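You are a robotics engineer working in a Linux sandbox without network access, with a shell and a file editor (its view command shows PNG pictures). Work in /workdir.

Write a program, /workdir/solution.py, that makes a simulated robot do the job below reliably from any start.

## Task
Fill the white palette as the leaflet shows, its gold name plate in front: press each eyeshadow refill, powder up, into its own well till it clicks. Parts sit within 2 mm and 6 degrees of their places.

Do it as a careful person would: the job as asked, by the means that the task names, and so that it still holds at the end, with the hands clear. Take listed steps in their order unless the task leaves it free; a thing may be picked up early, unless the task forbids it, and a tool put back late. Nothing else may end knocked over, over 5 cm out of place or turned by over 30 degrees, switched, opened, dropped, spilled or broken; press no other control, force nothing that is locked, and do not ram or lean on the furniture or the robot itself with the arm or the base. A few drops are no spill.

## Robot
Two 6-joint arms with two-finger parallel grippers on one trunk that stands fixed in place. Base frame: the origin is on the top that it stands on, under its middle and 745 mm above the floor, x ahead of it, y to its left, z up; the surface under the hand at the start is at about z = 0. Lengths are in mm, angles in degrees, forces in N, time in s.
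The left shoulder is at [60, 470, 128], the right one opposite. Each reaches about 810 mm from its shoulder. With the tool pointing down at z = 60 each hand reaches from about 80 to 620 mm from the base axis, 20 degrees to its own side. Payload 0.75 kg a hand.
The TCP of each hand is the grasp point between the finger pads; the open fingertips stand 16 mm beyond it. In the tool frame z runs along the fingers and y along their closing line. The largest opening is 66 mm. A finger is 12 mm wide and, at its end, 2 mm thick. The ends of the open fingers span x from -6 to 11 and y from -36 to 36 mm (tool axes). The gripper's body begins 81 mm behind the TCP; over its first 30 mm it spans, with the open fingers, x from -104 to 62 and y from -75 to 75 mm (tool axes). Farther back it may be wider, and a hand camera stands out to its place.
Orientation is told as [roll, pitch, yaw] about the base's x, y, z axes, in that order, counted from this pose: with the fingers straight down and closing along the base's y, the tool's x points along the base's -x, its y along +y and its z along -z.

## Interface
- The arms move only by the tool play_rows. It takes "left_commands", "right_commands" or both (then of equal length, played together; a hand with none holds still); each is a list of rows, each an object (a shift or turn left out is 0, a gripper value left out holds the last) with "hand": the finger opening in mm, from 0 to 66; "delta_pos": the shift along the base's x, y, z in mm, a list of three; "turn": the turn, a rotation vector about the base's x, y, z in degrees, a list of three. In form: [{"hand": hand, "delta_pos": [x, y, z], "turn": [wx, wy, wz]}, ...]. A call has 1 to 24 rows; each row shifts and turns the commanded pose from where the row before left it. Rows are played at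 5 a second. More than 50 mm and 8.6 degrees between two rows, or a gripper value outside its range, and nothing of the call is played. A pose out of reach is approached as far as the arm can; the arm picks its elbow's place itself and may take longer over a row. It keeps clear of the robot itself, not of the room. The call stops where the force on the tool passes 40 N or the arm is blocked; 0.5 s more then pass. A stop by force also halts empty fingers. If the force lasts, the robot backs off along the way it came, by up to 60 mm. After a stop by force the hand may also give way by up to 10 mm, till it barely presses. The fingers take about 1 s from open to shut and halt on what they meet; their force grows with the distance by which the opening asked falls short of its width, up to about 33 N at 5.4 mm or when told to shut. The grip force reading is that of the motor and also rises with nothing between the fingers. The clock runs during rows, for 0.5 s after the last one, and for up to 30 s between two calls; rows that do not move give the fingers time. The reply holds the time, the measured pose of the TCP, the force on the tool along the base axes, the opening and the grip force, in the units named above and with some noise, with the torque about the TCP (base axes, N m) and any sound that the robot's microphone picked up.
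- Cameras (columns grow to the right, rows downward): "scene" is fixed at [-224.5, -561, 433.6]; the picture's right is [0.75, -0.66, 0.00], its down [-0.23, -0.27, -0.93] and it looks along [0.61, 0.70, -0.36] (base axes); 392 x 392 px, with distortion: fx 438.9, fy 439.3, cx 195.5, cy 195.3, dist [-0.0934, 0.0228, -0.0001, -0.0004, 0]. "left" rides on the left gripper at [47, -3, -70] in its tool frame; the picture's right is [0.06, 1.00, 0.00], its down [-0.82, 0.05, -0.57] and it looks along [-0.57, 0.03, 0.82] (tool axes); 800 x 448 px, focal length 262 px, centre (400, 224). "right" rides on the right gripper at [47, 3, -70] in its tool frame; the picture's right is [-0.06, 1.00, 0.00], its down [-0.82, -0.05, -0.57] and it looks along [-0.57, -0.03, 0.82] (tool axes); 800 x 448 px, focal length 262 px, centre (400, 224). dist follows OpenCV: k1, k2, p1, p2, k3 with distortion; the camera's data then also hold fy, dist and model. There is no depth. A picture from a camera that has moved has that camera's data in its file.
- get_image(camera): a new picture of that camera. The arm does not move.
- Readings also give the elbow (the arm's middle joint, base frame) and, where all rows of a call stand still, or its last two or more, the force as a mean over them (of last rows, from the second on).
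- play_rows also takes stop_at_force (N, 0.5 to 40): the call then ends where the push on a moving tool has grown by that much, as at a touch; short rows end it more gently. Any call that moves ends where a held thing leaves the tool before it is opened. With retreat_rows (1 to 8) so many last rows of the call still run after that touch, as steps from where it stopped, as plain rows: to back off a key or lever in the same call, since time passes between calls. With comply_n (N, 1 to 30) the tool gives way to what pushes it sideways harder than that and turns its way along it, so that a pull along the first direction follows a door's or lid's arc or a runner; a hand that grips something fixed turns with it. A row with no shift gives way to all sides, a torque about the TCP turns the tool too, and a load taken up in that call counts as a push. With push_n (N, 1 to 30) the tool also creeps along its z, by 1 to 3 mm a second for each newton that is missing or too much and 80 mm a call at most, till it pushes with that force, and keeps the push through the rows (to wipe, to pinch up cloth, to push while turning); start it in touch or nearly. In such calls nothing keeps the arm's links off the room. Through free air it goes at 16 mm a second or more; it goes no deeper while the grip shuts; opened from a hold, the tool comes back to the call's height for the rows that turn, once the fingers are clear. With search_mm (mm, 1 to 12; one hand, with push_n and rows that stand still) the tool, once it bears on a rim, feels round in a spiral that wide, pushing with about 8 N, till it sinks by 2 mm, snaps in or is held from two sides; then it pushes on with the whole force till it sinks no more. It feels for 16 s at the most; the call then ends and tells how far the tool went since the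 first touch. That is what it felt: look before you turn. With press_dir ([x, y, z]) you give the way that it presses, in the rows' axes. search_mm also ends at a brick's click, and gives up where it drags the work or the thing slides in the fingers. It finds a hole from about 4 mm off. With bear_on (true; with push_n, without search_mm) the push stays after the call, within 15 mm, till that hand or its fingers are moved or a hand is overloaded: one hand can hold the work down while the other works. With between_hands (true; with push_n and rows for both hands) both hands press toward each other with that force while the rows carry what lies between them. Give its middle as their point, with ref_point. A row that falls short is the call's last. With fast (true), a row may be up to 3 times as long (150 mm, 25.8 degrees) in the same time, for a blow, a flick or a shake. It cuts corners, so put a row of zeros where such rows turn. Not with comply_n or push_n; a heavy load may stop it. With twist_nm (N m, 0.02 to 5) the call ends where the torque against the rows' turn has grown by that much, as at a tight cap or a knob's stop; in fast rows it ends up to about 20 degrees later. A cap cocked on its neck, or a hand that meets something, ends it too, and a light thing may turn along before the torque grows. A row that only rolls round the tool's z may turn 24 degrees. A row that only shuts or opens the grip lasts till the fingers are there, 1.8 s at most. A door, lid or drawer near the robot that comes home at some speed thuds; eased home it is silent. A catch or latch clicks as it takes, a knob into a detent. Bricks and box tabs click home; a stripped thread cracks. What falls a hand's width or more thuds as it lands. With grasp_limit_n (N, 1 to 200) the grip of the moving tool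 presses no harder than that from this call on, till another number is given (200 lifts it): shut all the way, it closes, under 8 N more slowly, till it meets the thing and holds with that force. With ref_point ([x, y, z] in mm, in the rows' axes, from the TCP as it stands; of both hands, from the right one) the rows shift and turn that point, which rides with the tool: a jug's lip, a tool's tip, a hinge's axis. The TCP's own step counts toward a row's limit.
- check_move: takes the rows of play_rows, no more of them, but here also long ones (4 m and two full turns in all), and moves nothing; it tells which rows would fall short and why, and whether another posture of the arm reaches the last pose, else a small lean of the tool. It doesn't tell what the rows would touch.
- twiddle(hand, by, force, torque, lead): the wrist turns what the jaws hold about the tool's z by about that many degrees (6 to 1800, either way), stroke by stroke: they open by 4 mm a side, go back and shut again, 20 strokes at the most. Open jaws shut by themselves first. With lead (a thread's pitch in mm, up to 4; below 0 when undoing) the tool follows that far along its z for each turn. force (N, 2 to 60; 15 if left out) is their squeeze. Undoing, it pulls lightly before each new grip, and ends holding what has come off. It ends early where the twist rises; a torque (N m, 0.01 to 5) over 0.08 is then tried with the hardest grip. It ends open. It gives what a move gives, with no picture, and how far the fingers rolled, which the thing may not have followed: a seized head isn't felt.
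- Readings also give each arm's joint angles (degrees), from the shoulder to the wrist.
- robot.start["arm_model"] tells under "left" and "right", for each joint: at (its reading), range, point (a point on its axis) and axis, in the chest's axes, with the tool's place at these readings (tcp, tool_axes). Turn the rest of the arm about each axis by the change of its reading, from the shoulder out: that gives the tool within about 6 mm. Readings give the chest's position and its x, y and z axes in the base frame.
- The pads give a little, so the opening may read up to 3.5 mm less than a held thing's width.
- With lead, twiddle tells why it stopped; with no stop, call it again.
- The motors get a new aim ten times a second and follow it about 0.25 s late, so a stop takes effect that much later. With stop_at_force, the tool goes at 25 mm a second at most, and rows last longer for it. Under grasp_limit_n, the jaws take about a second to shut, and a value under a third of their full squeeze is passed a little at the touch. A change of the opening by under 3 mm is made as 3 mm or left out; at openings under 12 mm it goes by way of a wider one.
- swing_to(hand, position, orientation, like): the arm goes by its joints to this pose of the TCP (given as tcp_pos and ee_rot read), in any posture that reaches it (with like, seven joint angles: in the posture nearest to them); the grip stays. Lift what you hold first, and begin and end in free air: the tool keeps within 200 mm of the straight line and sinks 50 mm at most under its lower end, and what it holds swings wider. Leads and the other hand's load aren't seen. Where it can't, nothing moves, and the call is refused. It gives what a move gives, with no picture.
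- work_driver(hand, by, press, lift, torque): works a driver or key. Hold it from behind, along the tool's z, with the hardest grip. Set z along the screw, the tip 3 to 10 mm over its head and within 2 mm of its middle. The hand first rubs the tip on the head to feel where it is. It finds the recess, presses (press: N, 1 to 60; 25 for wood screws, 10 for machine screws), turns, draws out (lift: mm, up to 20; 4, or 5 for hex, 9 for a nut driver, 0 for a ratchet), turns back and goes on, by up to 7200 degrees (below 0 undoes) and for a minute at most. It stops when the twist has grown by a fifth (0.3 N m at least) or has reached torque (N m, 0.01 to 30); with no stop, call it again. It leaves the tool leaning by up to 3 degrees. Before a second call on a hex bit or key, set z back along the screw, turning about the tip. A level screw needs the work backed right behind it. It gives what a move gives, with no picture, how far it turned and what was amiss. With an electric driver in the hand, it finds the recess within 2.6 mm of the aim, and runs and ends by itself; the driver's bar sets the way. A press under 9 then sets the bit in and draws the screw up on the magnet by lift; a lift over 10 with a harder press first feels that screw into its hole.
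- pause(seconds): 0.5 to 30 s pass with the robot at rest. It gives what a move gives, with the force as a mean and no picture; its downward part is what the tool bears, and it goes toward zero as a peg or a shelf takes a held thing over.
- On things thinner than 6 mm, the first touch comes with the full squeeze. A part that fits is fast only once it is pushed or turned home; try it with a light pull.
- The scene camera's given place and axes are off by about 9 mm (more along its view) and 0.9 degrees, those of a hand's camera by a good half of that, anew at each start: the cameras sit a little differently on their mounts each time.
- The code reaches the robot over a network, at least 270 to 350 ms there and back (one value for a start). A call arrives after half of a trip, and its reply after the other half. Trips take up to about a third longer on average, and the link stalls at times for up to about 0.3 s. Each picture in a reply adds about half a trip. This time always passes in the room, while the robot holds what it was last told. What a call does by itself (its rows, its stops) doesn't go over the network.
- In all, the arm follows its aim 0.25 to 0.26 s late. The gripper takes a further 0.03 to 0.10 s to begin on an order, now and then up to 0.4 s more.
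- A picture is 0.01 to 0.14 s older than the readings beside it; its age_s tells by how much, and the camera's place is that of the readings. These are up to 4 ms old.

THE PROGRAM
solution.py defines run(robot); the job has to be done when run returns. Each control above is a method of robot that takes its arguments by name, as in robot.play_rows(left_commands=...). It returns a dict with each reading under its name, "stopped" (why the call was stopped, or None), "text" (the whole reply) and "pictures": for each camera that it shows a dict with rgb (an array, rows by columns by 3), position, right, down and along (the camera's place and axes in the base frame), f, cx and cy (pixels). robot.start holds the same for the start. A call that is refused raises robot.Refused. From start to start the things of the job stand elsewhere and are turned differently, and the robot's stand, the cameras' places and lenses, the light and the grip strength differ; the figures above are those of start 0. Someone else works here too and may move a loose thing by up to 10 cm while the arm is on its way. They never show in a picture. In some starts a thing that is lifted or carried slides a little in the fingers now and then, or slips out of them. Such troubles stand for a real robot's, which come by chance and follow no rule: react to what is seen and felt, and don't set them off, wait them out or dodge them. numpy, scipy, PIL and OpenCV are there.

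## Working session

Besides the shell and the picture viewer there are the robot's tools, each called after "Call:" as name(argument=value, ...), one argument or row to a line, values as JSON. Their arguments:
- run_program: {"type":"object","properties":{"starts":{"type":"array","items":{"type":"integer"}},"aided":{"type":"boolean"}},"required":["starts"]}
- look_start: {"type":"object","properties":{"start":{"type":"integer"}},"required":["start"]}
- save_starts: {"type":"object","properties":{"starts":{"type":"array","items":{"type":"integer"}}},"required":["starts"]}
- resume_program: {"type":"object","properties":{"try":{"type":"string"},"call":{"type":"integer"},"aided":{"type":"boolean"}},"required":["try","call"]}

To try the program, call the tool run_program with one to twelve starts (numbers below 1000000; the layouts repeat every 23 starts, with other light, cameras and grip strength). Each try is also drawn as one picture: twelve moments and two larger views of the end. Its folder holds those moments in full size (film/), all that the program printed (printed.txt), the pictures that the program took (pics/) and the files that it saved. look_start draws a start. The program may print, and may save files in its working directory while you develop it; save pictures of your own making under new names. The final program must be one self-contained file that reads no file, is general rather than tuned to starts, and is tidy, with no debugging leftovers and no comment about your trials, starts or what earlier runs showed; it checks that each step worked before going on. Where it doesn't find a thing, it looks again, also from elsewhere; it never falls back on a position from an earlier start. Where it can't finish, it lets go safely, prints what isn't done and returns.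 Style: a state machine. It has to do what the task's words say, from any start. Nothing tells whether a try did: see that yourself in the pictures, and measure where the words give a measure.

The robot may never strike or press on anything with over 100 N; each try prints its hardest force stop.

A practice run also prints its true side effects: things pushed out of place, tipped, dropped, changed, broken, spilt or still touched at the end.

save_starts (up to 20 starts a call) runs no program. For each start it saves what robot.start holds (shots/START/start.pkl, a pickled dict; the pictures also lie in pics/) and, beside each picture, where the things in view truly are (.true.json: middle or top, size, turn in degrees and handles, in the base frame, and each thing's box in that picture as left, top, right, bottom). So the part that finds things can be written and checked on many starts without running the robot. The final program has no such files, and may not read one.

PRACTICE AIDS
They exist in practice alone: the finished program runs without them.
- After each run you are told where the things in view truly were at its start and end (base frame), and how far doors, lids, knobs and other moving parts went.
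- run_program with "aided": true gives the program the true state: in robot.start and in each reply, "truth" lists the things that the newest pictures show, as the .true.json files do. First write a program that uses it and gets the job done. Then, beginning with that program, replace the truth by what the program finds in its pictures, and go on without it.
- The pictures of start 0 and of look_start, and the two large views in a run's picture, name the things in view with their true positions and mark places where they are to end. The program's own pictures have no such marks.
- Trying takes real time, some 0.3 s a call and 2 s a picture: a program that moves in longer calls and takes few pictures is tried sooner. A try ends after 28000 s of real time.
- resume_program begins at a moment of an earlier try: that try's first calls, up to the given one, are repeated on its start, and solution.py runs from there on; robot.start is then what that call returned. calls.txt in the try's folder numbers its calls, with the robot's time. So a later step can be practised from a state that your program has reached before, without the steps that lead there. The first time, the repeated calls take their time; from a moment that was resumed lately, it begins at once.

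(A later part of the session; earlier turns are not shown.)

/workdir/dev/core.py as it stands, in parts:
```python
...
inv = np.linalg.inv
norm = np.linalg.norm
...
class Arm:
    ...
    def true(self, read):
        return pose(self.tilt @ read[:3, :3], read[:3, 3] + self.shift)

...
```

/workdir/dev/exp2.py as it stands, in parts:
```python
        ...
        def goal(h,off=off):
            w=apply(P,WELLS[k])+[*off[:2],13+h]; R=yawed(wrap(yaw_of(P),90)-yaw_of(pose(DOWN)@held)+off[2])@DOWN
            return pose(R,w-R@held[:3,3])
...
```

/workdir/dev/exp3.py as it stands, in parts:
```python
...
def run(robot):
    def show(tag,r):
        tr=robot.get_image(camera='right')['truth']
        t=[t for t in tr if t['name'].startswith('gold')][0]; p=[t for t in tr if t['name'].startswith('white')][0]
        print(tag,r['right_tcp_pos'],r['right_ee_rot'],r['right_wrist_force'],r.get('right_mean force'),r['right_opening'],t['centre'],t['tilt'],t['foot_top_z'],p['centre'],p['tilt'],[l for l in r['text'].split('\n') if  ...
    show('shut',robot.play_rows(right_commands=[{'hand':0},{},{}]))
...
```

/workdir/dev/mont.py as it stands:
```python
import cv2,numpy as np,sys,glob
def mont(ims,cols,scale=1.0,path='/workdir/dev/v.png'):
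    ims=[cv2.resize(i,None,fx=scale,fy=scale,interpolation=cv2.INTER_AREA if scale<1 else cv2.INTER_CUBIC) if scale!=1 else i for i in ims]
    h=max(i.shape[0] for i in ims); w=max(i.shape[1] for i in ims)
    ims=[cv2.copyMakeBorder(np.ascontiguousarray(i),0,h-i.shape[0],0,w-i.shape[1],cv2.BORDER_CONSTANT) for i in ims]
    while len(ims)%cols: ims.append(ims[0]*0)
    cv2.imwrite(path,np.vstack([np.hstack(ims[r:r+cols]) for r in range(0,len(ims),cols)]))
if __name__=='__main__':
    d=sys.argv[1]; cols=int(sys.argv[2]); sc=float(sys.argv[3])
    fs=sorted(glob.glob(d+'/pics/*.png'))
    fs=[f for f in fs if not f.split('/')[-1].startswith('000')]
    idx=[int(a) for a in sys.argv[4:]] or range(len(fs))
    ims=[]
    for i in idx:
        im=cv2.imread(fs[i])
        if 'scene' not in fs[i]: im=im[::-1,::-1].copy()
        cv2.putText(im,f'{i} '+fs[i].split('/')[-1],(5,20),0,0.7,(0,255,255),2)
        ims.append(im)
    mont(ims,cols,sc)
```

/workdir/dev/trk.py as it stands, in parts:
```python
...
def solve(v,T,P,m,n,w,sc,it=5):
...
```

```bash
cd /workdir/dev; cat > vision.py <<'E'
"""Fills the palette with the eyeshadow refills as its leaflet shows.

Lengths are in mm, angles in degrees, poses are 4 x 4 matrices. A refill's pose is that of the
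middle of its powder; the palette's is that of the middle of its top, with y away from the name plate.
"""
import itertools
from dataclasses import dataclass

import cv2
import numpy as np
from numpy.linalg import inv, norm
from scipy.ndimage import gaussian_filter1d, maximum_filter
from scipy.optimize import linear_sum_assignment
from scipy.spatial.transform import Rotation

BOARD_TOP = 9.0
PALETTE_TOP = 25.0
PALETTE_HALF = np.array([75.0, 83.0])
WELL_HALF = 15.4
WELL_DEPTH = 7.0
WELLS = [np.array([x, y, 0.0]) for y in (54, 8, -38) for x in (46, 0, -46)]  # in the order of the leaflet's steps
REFILL_HEIGHT = 13.0
POWDER_HALF = 13.27
TIP = np.array([3.2, 0.0, 16.0])  # between the fingertips, in the tool frame
DOWN = np.diag([-1.0, 1.0, -1.0])  # the tool's axes at zero roll, pitch and yaw
SIDES = np.array([[1.0, 0, 0], [0, 1, 0], [-1, 0, 0], [0, -1, 0]])


# ---------------------------------------------------------------- geometry

def pose(R=np.eye(3), t=(0, 0, 0)):
    T = np.eye(4)
    T[:3, :3], T[:3, 3] = R, t
    return T


def turn(vector):
    return Rotation.from_rotvec(vector, degrees=True).as_matrix()


def turn_of(R):
    return Rotation.from_matrix(R).as_rotvec(degrees=True)


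def yawed(angle):
    return turn([0, 0, angle])


def yaw_of(T):
    return np.degrees(np.arctan2(T[1, 0], T[0, 0]))


def tilt_of(T):
    return np.degrees(np.arccos(min(1.0, T[2, 2])))


def wrap(angle, period=360.0):
    return (angle + period / 2) % period - period / 2


def apply(T, points):
    return np.asarray(points, float) @ T[:3, :3].T + T[:3, 3]


def unit(v):
    return v / np.maximum(norm(v, axis=-1, keepdims=True), 1e-9)


def raised(T, height):
    return pose(t=[0, 0, height]) @ T


def difference(goal, T):
    """The shift and the turn that take T to goal."""
    return np.r_[goal[:3, 3] - T[:3, 3], turn_of(goal[:3, :3] @ T[:3, :3].T)]


def grid(*spans):
    return np.stack(np.meshgrid(*spans, indexing='ij'), -1)


# ---------------------------------------------------------------- pictures and edges

def sample(image, uv):
    flat = np.asarray(uv, np.float32).reshape(-1, 2)
    padded = np.concatenate([flat, np.zeros((512 - len(flat) % 512, 2), np.float32)]).reshape(-1, 512, 2)
    out = cv2.remap(image, padded, None, cv2.INTER_LINEAR, borderMode=cv2.BORDER_REPLICATE)
    return out.reshape(-1, *image.shape[2:])[:len(flat)].reshape(*uv.shape[:-1], *image.shape[2:])


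def blur(image, sigma):
    return cv2.GaussianBlur(image, (0, 0), sigma)


def grow(mask, by):
    return cv2.dilate(mask, np.ones((2 * by + 1, 2 * by + 1), np.uint8))


class View:
    """A hand camera's picture. cam is the camera's pose; hidden marks what the fingers cover."""

    def __init__(self, picture):
        self.image = np.asarray(picture['rgb'], np.float32)
        self.soft = np.sqrt(self.image + 4)
        self.f = picture['f']
        self.centre = np.array([picture['cx'], picture['cy']]) - 0.5
        self.size = np.array(self.image.shape[1::-1])
        axes = np.array([picture['right'], picture['down'], picture['along']]).T
        self.read = pose(Rotation.from_matrix(axes).as_matrix(), picture['position'])
        self.cam = self.read
        self.hidden = np.zeros(self.image.shape[:2], np.uint8)

    def pixel(self, Q):
        return Q[..., :2] / np.maximum(Q[..., 2:], 1.0) * self.f + self.centre

    def project(self, T, points):
        """Where the points of a thing at T (camera frame) show."""
        return self.pixel(apply(T, points))

    def shows(self, uv, hidden):
        return ((uv > 4) & (uv < self.size - 5)).all(-1) & (sample(hidden, uv) == 0)

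    def cover(self, mask, T, points):
        if apply(T, points)[:, 2].min() > 1:
            cv2.fillConvexPoly(mask, cv2.convexHull(self.project(T, points).round().astype(np.int32)), 1)

    def hide_fingers(self, tool, opening):
        outline = np.array([[-2, 0, 16], [8.3, 0, 16], [8.3, 2, 16], [-2, 2, 16], [-12, 0, -40],
                            [-12, 34, -40], [22, 26, -22], [22, 0, -22], [22, 34, -45]]) + [0, opening / 2, 0]
        for side in (-1, 1):
            self.cover(self.hidden, tool, outline * [1, side, 1])

    def hide_refill(self, mask, T, height=REFILL_HEIGHT):
        self.cover(mask, T, grid((-15, 15), (-15, 15), (0, -height)).reshape(-1, 3))

    def from_above(self, image, z, step):
        """The image laid on the level plane at z: its points, its values and where it is seen."""
        points = grid(np.arange(90, 560, step), np.arange(-560, 560, step), [z])[:, :, 0]
        Q = apply(inv(self.cam), points)
        uv = self.pixel(Q)
        return points, sample(image, uv), self.shows(uv, grow(self.hidden, 3)) & (Q[..., 2] > 20)


class Edges:
    """Points on a model's edges, each with the edge's direction and the way out of its face."""

    def __init__(self, points=(), along=(), out=()):
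        self.points, self.along, self.out = (np.array(a, float).reshape(-1, 3) for a in (points, along, out))

    def __len__(self):
        return len(self.points)

    def __getitem__(self, k):
        return Edges(self.points[k], self.along[k], self.out[k])

    def __add__(self, other):
        return Edges(np.r_[self.points, other.points], np.r_[self.along, other.along], np.r_[self.out, other.out])

    def frame(self, view, T):
        """Each point's pixel, with the edge's tangent and outward normal in the picture."""
        uv = view.project(T, self.points)
        t = unit(view.project(T, self.points + 0.1 * self.along) - uv)
        n = np.c_[t[:, 1], -t[:, 0]]
        return uv, t, n * np.sign(np.sum(n * (view.project(T, self.points + 0.1 * self.out) - uv), 1))[:, None]


def line(a, b, out, step):
    a, b = np.array(a, float), np.array(b, float)
    count = int(norm(b - a) / step) + 1
    return Edges(np.linspace(a, b, count), [unit(b - a)] * count, [out] * count)


def rectangle(centre, half, step, trim, sign=1):
    edges, half = Edges(), np.r_[half, 0]
    for d, e in zip(SIDES, np.roll(SIDES, -1, 0)):
        middle, span = centre + d * half, e * (half - trim)
        edges += line(middle - span, middle + span, sign * d, step)
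    return edges


def find_edges(view, image, edges, T, reach, least, first=False):
    """Seeks each edge along its normal: a fall in a grey image, any change in a colour image.

    Takes the strongest one nearby or, with first, the innermost clear one. Returns pixels, normals and success.
    """
    uv, t, n = edges.frame(view, T)
    s = np.arange(-reach - 3, reach + 3.01, 0.5)
    across = uv[:, None] + n[:, None] * s[:, None]
    profile = np.mean([sample(image, across + t[:, None] * k) for k in range(-2, 3)], 0)
    slope = 2 * gaussian_filter1d(profile, 1.4, axis=1, order=1)
    slope = norm(slope, axis=2) if slope.ndim == 3 else -slope
    peaks = slope * ((slope >= np.roll(slope, 1, 1)) & (slope > np.roll(slope, -1, 1)) & (slope > least) & (abs(s) <= reach))
    if first:
        k = (peaks > 0.4 * peaks.max(1, keepdims=True)).argmax(1)
    else:
        k = (peaks * np.exp(-0.5 * (s / reach) ** 2)).argmax(1)
    a, b, c = (slope[np.arange(len(k)), k + d] for d in (-1, 0, 1))
    offset = s[k] + np.clip(0.25 * (a - c) / np.minimum(a - 2 * b + c, -1e-9), -0.5, 0.5)
    return uv + n * offset[:, None], n, peaks.max(1) > 0


def fit_pose(view, T, points, seen, normals, scale, prior, slack):
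    """Robust least squares for a thing's pose in the camera; slack is how far it may lie from prior."""
    hold = 0.25 / np.r_[slack[:3], np.radians(slack[3:])] ** 2
    for _ in range(5):
        Q = apply(T, points)
        miss = np.sum((view.pixel(Q) - seen) * normals, 1)
        d = (np.c_[normals, -np.sum(normals * Q[:, :2], 1) / Q[:, 2]] * view.f / Q[:, 2:]) @ T[:3, :3]
        J = np.c_[d, np.cross(points, d)]
        weight = 1 / (1 + (miss / scale) ** 2) ** 2
        off = inv(prior) @ T
        pull = hold * np.r_[off[:3, 3], np.radians(turn_of(off[:3, :3]))]
        step = -np.linalg.solve(J.T @ (J * weight[:, None]) + np.diag(hold), J.T @ (weight * miss) + pull)
        T = T @ pose(turn(np.degrees(step[3:])), step[:3])
    return T, abs(np.sum((view.project(T, points) - seen) * normals, 1))


# ---------------------------------------------------------------- finding the fingers

def find_fingers(view, nominal, opening):
    """The tool's pose in its camera, from the outline of the open fingertips, and the share of it that fits."""
    edges = Edges()
    for s in (-1, 1):
        y = s * opening / 2
        edges += line([0.3, y, 16], [6.2, y, 16], [0, s, 0], 0.8)
        edges += line([-1.88, y, 14.5], [-4.0, y, 2], [0, s, 0], 1.1)
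        edges += line([8.6, y + s * 1.8, 14.5], [12.97, y + s * 1.8, 2], [-1, 0, 0], 1.1)
    image = np.log(view.image.max(2) + 20)
    smooth = blur(image, 1.5)
    shifts = grid(*[np.arange(-25, 25.1, 1.25)] * 3).reshape(-1, 3)
    n = edges[::2].frame(view, nominal)[2]
    uv = view.project(nominal, edges[::2].points + shifts[:, None])
    dark = sample(smooth, uv + 2.5 * n)
    score = np.minimum(sample(smooth, uv - 2.5 * n) - dark, 0.4).mean(1) - 0.3 * dark.mean(1)
    T = nominal @ pose(t=shifts[score.argmax()])
    for reach in (4, 3, 2):
        seen, n, ok = find_edges(view, image, edges, T, reach, 0.02)
        T, miss = fit_pose(view, T, edges.points[ok], seen[ok], n[ok], 0.8, nominal, [20, 20, 20, 0.15, 0.15, 0.15])
    return T, np.sum(miss < 0.8) / len(edges)


# ---------------------------------------------------------------- finding the palette

def palette_edges(filled):
    edges = rectangle(np.zeros(3), PALETTE_HALF, 4, 12) + rectangle(np.array([0, -69.5, 0.1]), (60, 7.5), 3, 2, -1)
    for k, well in enumerate(WELLS):
        if k not in filled:
            edges += rectangle(well, (WELL_HALF, WELL_HALF), 2.5, 2.5, -1)
    return edges


def fit_palette(view, T, filled, reaches, slack):
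    """Refines the palette's pose in the camera. Returns it, how many edge points fit and how many are in view."""
    edges, image, prior = palette_edges(filled), view.image.min(2), T
    for reach in reaches:
        hidden = view.hidden.copy()
        for k in filled:
            view.hide_refill(hidden, T @ pose(t=WELLS[k] + [0, 0, 7]), 7)
        visible = view.shows(view.project(T, edges.points), grow(hidden, 4)) & (apply(T, edges.points)[:, 2] > 20)
        seen, n, ok = find_edges(view, image, edges, T, reach, 1.5)
        ok &= visible
        T, miss = fit_pose(view, T, edges.points[ok], seen[ok], n[ok], max(0.7, reach / 2.5), prior, slack)
    return T, int(np.sum(miss < 0.7)), int(visible.sum())


def palette_guesses(view, filled, step=2.0):
    """The likeliest poses of the palette on the board, by its edges in the view from above."""
    points, flat, seen = view.from_above(np.log(view.image.min(2) + 20), PALETTE_TOP, step)
    slope = np.dstack(np.gradient(blur(flat, 1.0)))
    slope = blur(slope * seen[..., None] / (norm(slope, axis=2, keepdims=True) + 0.04), 1.0)
    edges = palette_edges(()) + rectangle(np.zeros(3), PALETTE_HALF, 4, 12)
    half = int(115 / step)
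    slope = cv2.copyMakeBorder(slope, half, half, half, half, cv2.BORDER_CONSTANT)
    found = []
    for yaw in range(0, 360, 6):
        R = yawed(yaw)
        template = np.zeros((2 * half + 1, 2 * half + 1, 2), np.float32)
        cells = ((edges.points @ R.T)[:, :2] / step).round().astype(int) + half
        np.add.at(template, tuple(cells.T), -(edges.out @ R.T)[:, :2])
        score = cv2.matchTemplate(slope, template, cv2.TM_CCORR)
        found.append((score.max(), pose(R, points[np.unravel_index(score.argmax(), score.shape)])))
    scores = np.array([score for score, _ in found])
    best = np.flatnonzero(scores == maximum_filter(scores, 7, mode='wrap'))
    return [found[k][1] for k in sorted(best, key=lambda k: -scores[k])[:5]]


def find_palette(view, filled, guess=None):
    """The palette's pose in the camera, or None. Tries the guess (base frame) first, then everywhere."""
    def best_of(guesses, reaches, slack):
        fits = [fit_palette(view, inv(view.cam) @ G, filled, reaches, slack) for G in guesses]
        return max(fits, key=lambda fit: 2 * fit[1] - fit[2])

    if guess is not None:
        T, good, visible = best_of([guess], (12, 8, 5, 3, 2), [10, 10, 2, 1, 1, 5])
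        if good >= 50 and good >= 0.8 * visible:
            return T
    T, good, visible = best_of(palette_guesses(view, filled), (8, 6, 4, 3, 2, 2), [30, 30, 20, 5, 5, 10])
    return T if good >= 90 and good >= 0.72 * visible else None
E
cat > t1.py <<'E'
from vision import *
import pickle,json,time
np.set_printoptions(precision=2,suppress=True,linewidth=200)
def start_view(s,side):
    d=pickle.load(open(f'/workdir/shots/{s}/start.pkl','rb'))
    tr={x['name'].split()[0]:x for x in json.load(open(f'/workdir/shots/{s}/pics/000_scene.true.json'))['things']}
    v=View(d['pictures'][side])
    read=pose(Rotation.from_euler('xyz',d[side+'_ee_rot'],degrees=True).as_matrix()@DOWN,d[side+'_tcp_pos'])
    nominal=inv(v.read)@read
    tool,q=find_fingers(v,nominal,66); v.cam=read@inv(tool); v.hide_fingers(tool,66)
    return v,tr,q,difference(inv(nominal)@tool,np.eye(4))[:3]
if __name__=='__main__':
  for s in range(26):
    for side in ('left','right'):
        v,tr,q,off=start_view(s,side); t=time.time()
        fits=[fit_palette(v,inv(v.cam)@G,(),(8,6,4,3,2,2),[30,30,20,5,5,10]) for G in palette_guesses(v,())]
        fits.sort(key=lambda f:f[2]-2*f[1]); P=v.cam@fits[0][0]
        print(s,side,'%.2f'%q,off,P[:3,3]-[*tr['white']['centre'][:2],25],'%.1f %.1f'%(wrap(yaw_of(P)-tr['white']['yaw']),tilt_of(P)),[f[1:] for f in fits[:3]],'%.2f'%(time.time()-t))
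E
python3 t1.py
```

```text
0 left 1.00 [-0.4  -0.85 -5.56] [3.78 2.42 1.85] 1.8 0.7 [(437, 437), (434, 526), (418, 499)] 1.39
0 right 1.00 [-3.33  1.97  1.22] [4.79 2.25 3.62] -3.3 1.1 [(565, 584), (458, 603), (438, 571)] 1.47
1 left 1.00 [-0.23  6.19 -2.2 ] [-0.08  9.43 -2.32] -0.1 1.2 [(444, 446), (420, 490), (423, 529)] 1.46
1 right 1.00 [ 2.7   0.03 -5.12] [-6.13 -6.25 -0.57] -2.0 2.5 [(501, 501), (440, 528), (435, 547)] 1.36
2 left 1.00 [-2.32  1.88  4.  ] [-17.71  -9.16   8.41] -4.1 2.4 [(519, 519), (470, 569), (468, 586)] 1.39
2 right 0.61 [-13.21   3.56 -17.68] [ -8.6   19.49 -19.72] 2.9 3.2 [(508, 508), (492, 586), (477, 586)] 1.35
3 left 1.00 [ 0.47  5.34 -2.82] [ 1.88 10.24  0.01] 2.3 1.6 [(541, 543), (479, 602), (486, 618)] 1.28
3 right 1.00 [0.43 2.29 0.28] [-10.28  -1.85   1.15] 0.6 1.9 [(521, 541), (443, 570), (454, 613)] 1.30
4 left 0.82 [  9.7    0.41 -12.17] [ 0.31  0.6  -1.16] -1.3 0.9 [(304, 304), (231, 248), (222, 280)] 1.33
4 right 1.00 [-0.97 -4.35  2.42] [ 5.09 -7.26 -2.36] -1.6 1.1 [(490, 492), (380, 411), (370, 481)] 1.44
5 left 1.00 [-2.01 -7.78  1.54] [ 9.41 10.05 -7.03] 1.6 2.3 [(404, 405), (398, 481), (382, 477)] 1.31
5 right 0.71 [12.23 -1.22 -7.38] [-11.03  14.38   8.8 ] 0.3 3.2 [(377, 377), (378, 381), (359, 443)] 1.55
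6 left 1.00 [-2.12 -0.49  6.6 ] [ -7.71 -14.68  11.57] 1.7 3.9 [(336, 337), (318, 394), (306, 451)] 1.63
6 right 1.00 [ 0.04 -0.31 -7.3 ] [-10.1    2.63   8.46] -0.4 3.2 [(233, 234), (232, 278), (222, 271)] 1.55
7 left 0.98 [-3.71  2.69  3.7 ] [-7.8   5.88 -0.4 ] -1.6 1.1 [(435, 436), (421, 513), (417, 530)] 1.52
7 right 0.94 [ 2.82 -2.14  1.5 ] [ 5.6  -9.65 -5.47] -0.2 1.9 [(434, 438), (422, 517), (420, 524)] 1.31
8 left 0.95 [ 2.62 -3.62  1.63] [-16.19  18.05  -5.3 ] -4.0 2.3 [(278, 280), (270, 325), (260, 375)] 1.28
8 right 1.00 [-3.09 -1.07 -3.68] [-8.93 -0.01  6.08] -1.3 3.3 [(291, 294), (275, 345), (275, 350)] 1.58
9 left 1.00 [ 2.47 -1.26 -0.55] [ 7.49 24.33 -9.28] -1.8 4.4 [(417, 419), (428, 501), (398, 491)] 1.52
9 right 0.67 [ -9.37  -3.73 -21.14] [-11.42  18.99 -22.9 ] 5.6 4.1 [(368, 371), (355, 430), (358, 449)] 1.35
10 left 0.97 [2.68 1.81 0.74] [-2.37  6.36 -1.46] 2.6 2.2 [(553, 556), (437, 474), (420, 534)] 1.57
10 right 0.92 [ 6.16 -2.45 -1.57] [17.5  10.27 -0.69] -1.7 4.6 [(405, 405), (368, 408), (366, 446)] 1.67
11 left 0.85 [ 7.82 -4.87 -9.22] [-17.76  -4.2    5.32] -0.2 3.8 [(395, 399), (395, 474), (382, 468)] 1.60
11 right 0.82 [  8.5    5.77 -13.1 ] [-6.59  4.17  4.94] 1.1 1.4 [(267, 267), (253, 311), (253, 319)] 1.49
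12 left 1.00 [-1.4   5.38  6.4 ] [  6.1  -12.04   3.12] 2.6 1.6 [(303, 306), (243, 262), (247, 312)] 1.47
12 right 0.97 [ 0.42 -2.7   2.18] [-5.75 -3.35  1.13] 0.6 0.4 [(182, 182), (146, 154), (140, 178)] 1.36
13 left 1.00 [-5.98  5.18  9.22] [-0.6  14.24 -3.89] 1.6 3.1 [(528, 543), (440, 520), (466, 579)] 1.37
13 right 0.89 [3.64 5.71 2.89] [-7.13  7.54  8.14] -2.4 3.8 [(319, 323), (311, 382), (304, 379)] 1.29
14 left 1.00 [ 0.62  4.16 -4.52] [-16.08 -10.06  13.6 ] -0.9 4.2 [(337, 339), (324, 397), (322, 523)] 1.25
14 right 0.97 [-0.32  3.19 -2.88] [-0.91 -4.9  -2.22] 3.5 1.1 [(546, 559), (455, 570), (452, 604)] 1.29
15 left 1.00 [-2.3  -0.49  5.44] [-11.24   2.71   0.79] -5.1 1.1 [(261, 265), (249, 305), (246, 321)] 1.25
15 right 0.98 [ 0.53  7.17 -6.8 ] [-24.8   -1.05  17.48] 1.2 6.3 [(249, 249), (230, 490), (129, 291)] 1.38
16 left 0.71 [-0.22  0.74 -8.82] [-0.92  7.22 -5.07] -2.5 1.6 [(423, 423), (400, 497), (400, 506)] 1.38
16 right 0.97 [-3.03  1.25  2.52] [-10.79  13.97  11.52] 1.6 3.4 [(279, 279), (197, 328), (263, 464)] 1.64
17 left 0.85 [ 4.69  3.7  -0.07] [  3.86 -16.03   7.24] 1.6 3.2 [(377, 382), (380, 425), (355, 452)] 1.48
17 right 0.88 [ 3.17  3.06 -0.15] [-13.29   7.43   6.66] 1.8 2.2 [(375, 376), (372, 452), (359, 439)] 1.54
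18 left 1.00 [-6.04 -3.68  5.66] [-13.41 -12.96  10.2 ] 0.5 3.7 [(365, 365), (247, 271), (241, 297)] 1.48
18 right 0.79 [ 0.39 -2.42  0.72] [10.95  3.87 -2.07] -0.1 2.7 [(389, 391), (281, 457), (267, 518)] 1.36
19 left 1.00 [ 3.1  -2.42 -6.19] [-17.19   1.79   1.12] -3.7 1.9 [(567, 567), (442, 500), (436, 537)] 1.54
19 right 1.00 [-0.15  3.07 -0.04] [ 111.89 -341.45   10.32] 110.8 0.5 [(50, 385), (69, 471), (48, 434)] 1.41
20 left 1.00 [-0.22 -1.54  3.23] [-3.17 10.09 -0.92] 2.7 2.8 [(446, 446), (427, 530), (421, 530)] 1.25
20 right 1.00 [-11.45   0.4   14.41] [ 7.11 -1.76 -6.56] 1.5 3.0 [(462, 463), (440, 537), (445, 553)] 1.21
21 left 1.00 [-3.6  -1.76  9.3 ] [  1.44 -12.79   4.23] 1.0 2.2 [(339, 340), (322, 401), (321, 406)] 1.22
21 right 0.98 [-0.31 -0.77  7.53] [ -1.83 -14.14 -10.65] 2.5 2.9 [(270, 270), (256, 312), (259, 324)] 1.26
22 left 0.98 [1.27 1.19 2.78] [-2.51  1.14 -0.  ] -0.3 0.4 [(245, 256), (235, 299), (231, 306)] 1.28
22 right 0.97 [-5.12 -5.36  0.5 ] [10.87 -2.61 -6.38] -2.4 2.1 [(371, 391), (372, 463), (349, 461)] 1.56
23 left 1.00 [-0.15 -4.36  3.12] [2.49 0.11 3.14] 1.5 0.8 [(335, 335), (324, 379), (312, 412)] 1.34
23 right 1.00 [-3.78  1.49  1.25] [7.01 5.6  4.02] -3.6 1.3 [(383, 384), (366, 440), (365, 470)] 1.27
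24 left 1.00 [ 1.37 -0.53 -5.07] [ 3.3  10.27 -3.17] -0.3 1.3 [(527, 535), (485, 587), (451, 565)] 1.53
24 right 0.98 [-1.72 -1.97  5.05] [-3.75 -3.4   3.06] -2.2 2.5 [(253, 253), (250, 266), (240, 332)] 1.54
25 left 0.98 [-5.07  0.98  3.22] [-12.38  -7.16   7.23] -3.7 2.1 [(507, 515), (458, 531), (483, 586)] 1.62
25 right 0.85 [ 9.51 -4.92 -4.31] [-3.07 19.49  9.4 ] 2.0 4.0 [(341, 341), (309, 363), (322, 399)] 1.49
```

```bash
cd /workdir/dev; cat > t2.py <<'E'
from t1 import *
from mont import mont
ims=[]
for s,side in ((2,'right'),(9,'right'),(5,'right'),(16,'left'),(20,'right'),(11,'right')):
    d=pickle.load(open(f'/workdir/shots/{s}/start.pkl','rb'))
    v=View(d['pictures'][side])
    read=pose(Rotation.from_euler('xyz',d[side+'_ee_rot'],degrees=True).as_matrix()@DOWN,d[side+'_tcp_pos'])
    nominal=inv(v.read)@read
    tool,q=find_fingers(v,nominal,66); print(s,side,v.f,d[side+'_opening'],nominal[:3,3],turn_of(nominal[:3,:3]))
    im=np.clip(255*(v.image/255)**0.6,0,255).astype(np.uint8)[...,::-1]
    im=cv2.resize(im[120:320,230:570],None,fx=2.6,fy=2.6,interpolation=cv2.INTER_CUBIC)
    for sg in (-1,1):
        y=sg*33
        E=line([0.3, y, 16], [6.2, y, 16], [0, sg, 0], 2)+line([-1.88, y, 14.5], [-4.0, y, 2], [0, sg, 0], 3)+line([8.6, y + sg * 1.8, 14.5], [12.97, y + sg * 1.8, 2], [-1, 0, 0], 3)
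        for p in v.project(tool,E.points): cv2.circle(im,tuple(((p-[230,120]+.5)*2.6).astype(int)),1,(0,0,255),-1)
    im=im[::-1,::-1].copy(); cv2.putText(im,f'{s} {side} {q:.2f}',(5,20),0,0.7,(0,255,255),2); ims.append(im)
mont(ims,2)
E
python3 t2.py
```

```text
2 right 261.8 66.0 [ 0.16 -1.11 82.28] [ 26.91  28.57 -90.21]
9 right 261.8 66.0 [ 0.4  -1.65 84.3 ] [ 26.91  28.52 -90.15]
5 right 261.8 66.1 [-0.36 -1.78 84.29] [ 26.76  28.61 -90.17]
16 left 261.8 65.9 [-0.02 -1.87 83.36] [ 28.15  26.5  -83.75]
20 right 261.8 66.0 [ 0.51 -1.87 77.88] [ 26.92  28.57 -90.28]
11 right 261.8 66.0 [ 0.8  -1.7  84.31] [ 26.89  28.57 -90.17]
```

View /workdir/dev/v.png

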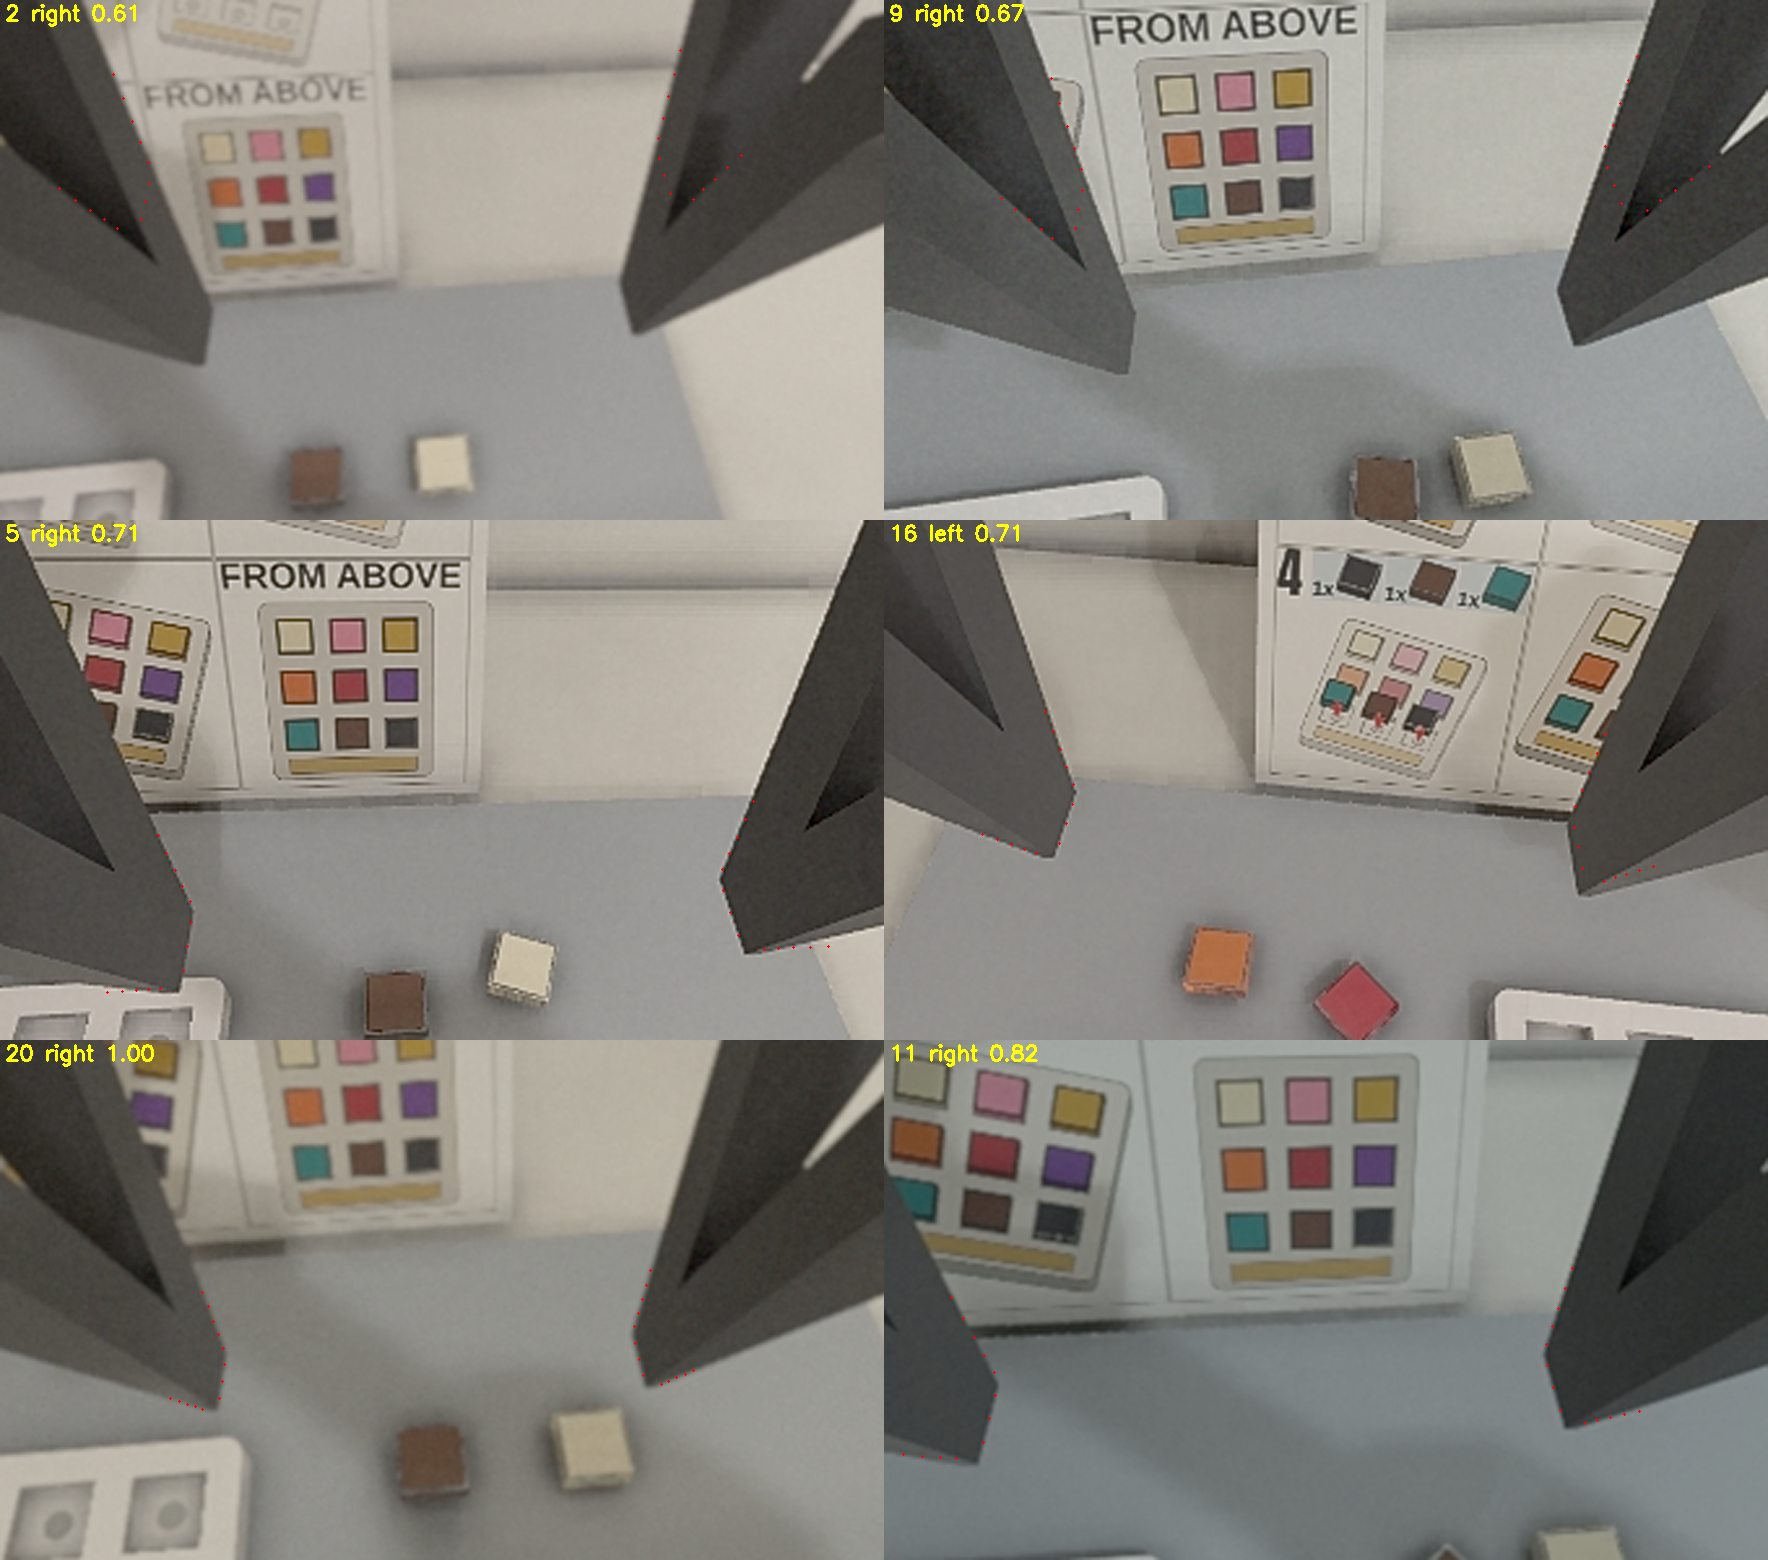

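```bash
cd /workdir/dev; python3 - <<'E'
s=open('vision.py').read()
a=s.index("    image = np.log(view.image.max(2) + 20)"); b=s.index("    T = nominal @ pose(t=shifts[score.argmax()])")
s=s[:a]+'''    image = view.image.max(2)
    smooth = np.minimum(blur(image, 1.5), np.median(image[:image.shape[0] // 2]))
    shifts = grid(*[np.arange(-25, 25.1, 1.25)] * 3).reshape(-1, 3)
    n = edges[::2].frame(view, nominal)[2]
    uv = view.project(nominal, edges[::2].points + shifts[:, None])
    score = (sample(smooth, uv - 2.5 * n) + sample(smooth, uv - 7 * n) - 2 * sample(smooth, uv + 2.5 * n)).mean(1)
'''+s[b:]
s=s.replace("find_edges(view, image, edges, T, reach, 0.02)","find_edges(view, image, edges, T, reach, 1.5)")
s=s.replace("line([8.6, y + s * 1.8, 14.5], [12.97, y + s * 1.8, 2], [-1, 0, 0], 1.1)","line([8.6, y + s * 1.8, 14.5], [10.9, y + s * 1.8, 8], [-1, 0, 0], 0.8)")
open('vision.py','w').write(s)
E
cat > t3.py <<'E'
from t1 import *
for s in range(26):
    print(s,*[('%.2f'%q,off) for v,tr,q,off in (start_view(s,side) for side in ('left','right'))])
E
python3 t3.py
```

```text
0 ('1.00', array([-0.44, -0.84, -5.44])) ('1.00', array([-3.4 ,  1.99,  1.53]))
1 ('1.00', array([-0.22,  6.2 , -2.19])) ('1.00', array([ 2.72,  0.04, -5.  ]))
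2 ('1.00', array([-2.35,  1.9 ,  4.16])) ('0.71', array([-9.63,  3.22, 10.24]))
3 ('1.00', array([ 0.45,  5.34, -2.69])) ('1.00', array([0.42, 2.31, 0.54]))
4 ('0.90', array([  9.83,   0.43, -12.09])) ('1.00', array([-1.  , -4.34,  2.62]))
5 ('1.00', array([-1.99, -7.78,  1.52])) ('0.81', array([12.28, -1.23, -7.34]))
6 ('1.00', array([-2.09, -0.49,  6.64])) ('1.00', array([-0.01, -0.3 , -7.17]))
7 ('0.98', array([-3.77,  2.7 ,  3.79])) ('0.98', array([ 2.83, -2.12,  1.72]))
8 ('1.00', array([ 2.61, -3.61,  1.95])) ('1.00', array([-3.16, -1.06, -3.58]))
9 ('1.00', array([ 2.52, -1.26, -0.5 ])) ('1.00', array([-5.33, -4.21,  5.84]))
10 ('1.00', array([2.7 , 1.82, 0.85])) ('1.00', array([ 6.17, -2.45, -1.26]))
11 ('0.93', array([ 7.92, -4.87, -9.14])) ('0.83', array([  8.63,   5.84, -12.89]))
12 ('1.00', array([-1.41,  5.4 ,  6.68])) ('0.98', array([ 0.39, -2.67,  2.43]))
13 ('1.00', array([-6.02,  5.18,  9.17])) ('0.95', array([3.71, 5.72, 3.07]))
14 ('1.00', array([ 0.6 ,  4.17, -4.34])) ('0.95', array([-0.33,  3.21, -2.68]))
15 ('1.00', array([-2.34, -0.48,  5.75])) ('0.84', array([ 0.44,  7.18, -6.79]))
16 ('0.76', array([-0.25,  0.74, -8.84])) ('0.97', array([-3.05,  1.26,  2.62]))
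17 ('0.88', array([4.81, 3.75, 0.31])) ('0.93', array([3.2 , 3.08, 0.01]))
18 ('1.00', array([-6.1 , -3.68,  5.76])) ('0.98', array([ 0.51, -2.44,  0.94]))
19 ('1.00', array([ 3.11, -2.41, -6.11])) ('1.00', array([-0.15,  3.07, -0.  ]))
20 ('1.00', array([-0.21, -1.54,  3.32])) ('1.00', array([-11.56,   0.42,  14.8 ]))
21 ('1.00', array([-3.61, -1.75,  9.43])) ('1.00', array([-0.3 , -0.76,  7.64]))
22 ('1.00', array([1.32, 1.19, 2.9 ])) ('0.98', array([-5.26, -5.36,  0.82]))
23 ('1.00', array([-0.13, -4.35,  3.21])) ('1.00', array([-3.87,  1.51,  1.56]))
24 ('1.00', array([ 1.34, -0.52, -4.98])) ('0.98', array([-1.73, -1.96,  5.22]))
25 ('0.93', array([-5.14,  0.99,  3.21])) ('1.00', array([ 9.51, -4.92, -4.07]))
```

```bash
cd /workdir/dev; sed -i 's/\[20, 20, 20, 0.15, 0.15, 0.15\]/[20, 20, 20, 0.5, 0.1, 0.5]/' vision.py; sed -i 's/difference(inv(nominal)@tool,np.eye(4))\[:3\]/difference(inv(nominal)@tool,np.eye(4))/' t1.py; python3 t3.py
```

```text
0 ('1.00', array([-0.43, -0.82, -5.43, -0.27,  0.01,  0.57])) ('1.00', array([-3.4 ,  1.95,  1.53, -0.15, -0.01, -0.01]))
1 ('1.00', array([-0.26,  6.01, -2.1 , -0.44,  0.01, -0.41])) ('1.00', array([ 2.73,  0.02, -5.  ,  0.06,  0.03, -0.24]))
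2 ('1.00', array([-2.35,  1.86,  4.16, -0.44,  0.01,  0.45])) ('1.00', array([-9.56,  3.11, 10.79,  0.37, -0.02, -0.79]))
3 ('1.00', array([ 0.44,  5.26, -2.67, -0.09,  0.01, -0.35])) ('1.00', array([ 0.42,  2.28,  0.54, -0.02,  0.  , -0.17]))
4 ('0.90', array([  9.84,   0.42, -12.1 ,   0.03,   0.03,  -0.11])) ('1.00', array([-1.  , -4.31,  2.64,  0.37,  0.01, -0.37]))
5 ('1.00', array([-2.01, -7.6 ,  1.57,  0.45,  0.01,  0.38])) ('0.84', array([12.25, -1.18, -7.32,  0.3 ,  0.04, -0.36]))
6 ('1.00', array([-2.09, -0.47,  6.64, -0.2 ,  0.01,  0.48])) ('1.00', array([-0.01, -0.23, -7.16,  0.26,  0.01, -0.03]))
7 ('0.98', array([-3.77,  2.67,  3.8 , -0.05, -0.  , -0.14])) ('0.98', array([ 2.83, -2.07,  1.73,  0.32,  0.02, -0.27]))
8 ('1.00', array([ 2.61, -3.55,  1.95, -0.01,  0.01,  0.41])) ('1.00', array([-3.16, -1.03, -3.58,  0.15,  0.  , -0.05]))
9 ('1.00', array([ 2.52, -1.31, -0.49, -0.08,  0.02, -0.16])) ('1.00', array([-5.33, -4.16,  5.87,  0.42, -0.01, -0.34]))
10 ('1.00', array([ 2.7 ,  1.75,  0.87, -0.29,  0.02,  0.08])) ('1.00', array([ 6.17, -2.38, -1.24,  0.24,  0.02,  0.01]))
11 ('0.97', array([ 7.93, -4.75, -9.13,  0.22,  0.03,  0.29])) ('0.84', array([  8.63,   5.76, -12.88,  -0.13,   0.03,  -0.25]))
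12 ('1.00', array([-1.42,  5.29,  6.72, -0.42,  0.01,  0.01])) ('0.98', array([ 0.38, -2.56,  2.46,  0.49,  0.01, -0.13]))
13 ('1.00', array([-6.04,  5.09,  9.2 , -0.45, -0.  ,  0.15])) ('0.98', array([ 3.7 ,  5.55,  3.1 , -0.36,  0.02, -0.46]))
14 ('1.00', array([ 0.6 ,  4.13, -4.33, -0.2 ,  0.01,  0.08])) ('0.93', array([-0.34,  3.09, -2.72, -0.54,  0.01,  0.12]))
15 ('1.00', array([-2.34, -0.52,  5.75, -0.19, -0.01,  0.09])) ('1.00', array([ 0.5 ,  6.93, -6.66, -0.42,  0.01, -0.76]))
16 ('0.83', array([-0.3 ,  0.4 , -8.92, -0.54,  0.01, -0.81])) ('0.97', array([-3.04,  1.17,  2.59, -0.61,  0.  ,  0.37]))
17 ('1.00', array([ 4.9 ,  3.81,  0.4 , -0.13,  0.01,  0.51])) ('0.98', array([ 3.21,  2.95,  0.03, -0.06,  0.02, -0.69]))
18 ('1.00', array([-6.1 , -3.55,  5.76,  0.2 , -0.  ,  0.48])) ('0.98', array([ 0.51, -2.41,  0.95,  0.31,  0.02, -0.34]))
19 ('1.00', array([ 3.11, -2.34, -6.11,  0.36,  0.01, -0.19])) ('1.00', array([-0.14,  3.01, -0.  , -0.04,  0.01, -0.29]))
20 ('1.00', array([-0.21, -1.46,  3.32,  0.12,  0.01,  0.3 ])) ('1.00', array([-11.56,   0.39,  14.79,  -0.19,  -0.01,   0.06]))
21 ('1.00', array([-3.61, -1.73,  9.43,  0.16,  0.  , -0.11])) ('1.00', array([-0.29, -0.75,  7.64,  0.38,  0.01, -0.56]))
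22 ('1.00', array([ 1.32,  1.13,  2.9 , -0.01,  0.02, -0.38])) ('0.98', array([-5.29, -5.24,  0.85,  0.11, -0.01,  0.52]))
23 ('1.00', array([-0.12, -4.22,  3.22,  0.31,  0.01,  0.3 ])) ('1.00', array([-3.87,  1.42,  1.56, -0.23, -0.01, -0.17]))
24 ('1.00', array([ 1.34, -0.52, -4.98,  0.08,  0.01, -0.08])) ('0.98', array([-1.73, -1.92,  5.22,  0.25,  0.01, -0.19]))
25 ('0.93', array([-5.14,  0.97,  3.21, -0.05, -0.  , -0.03])) ('1.00', array([ 9.51, -4.87, -4.06,  0.11,  0.04,  0.07]))
```

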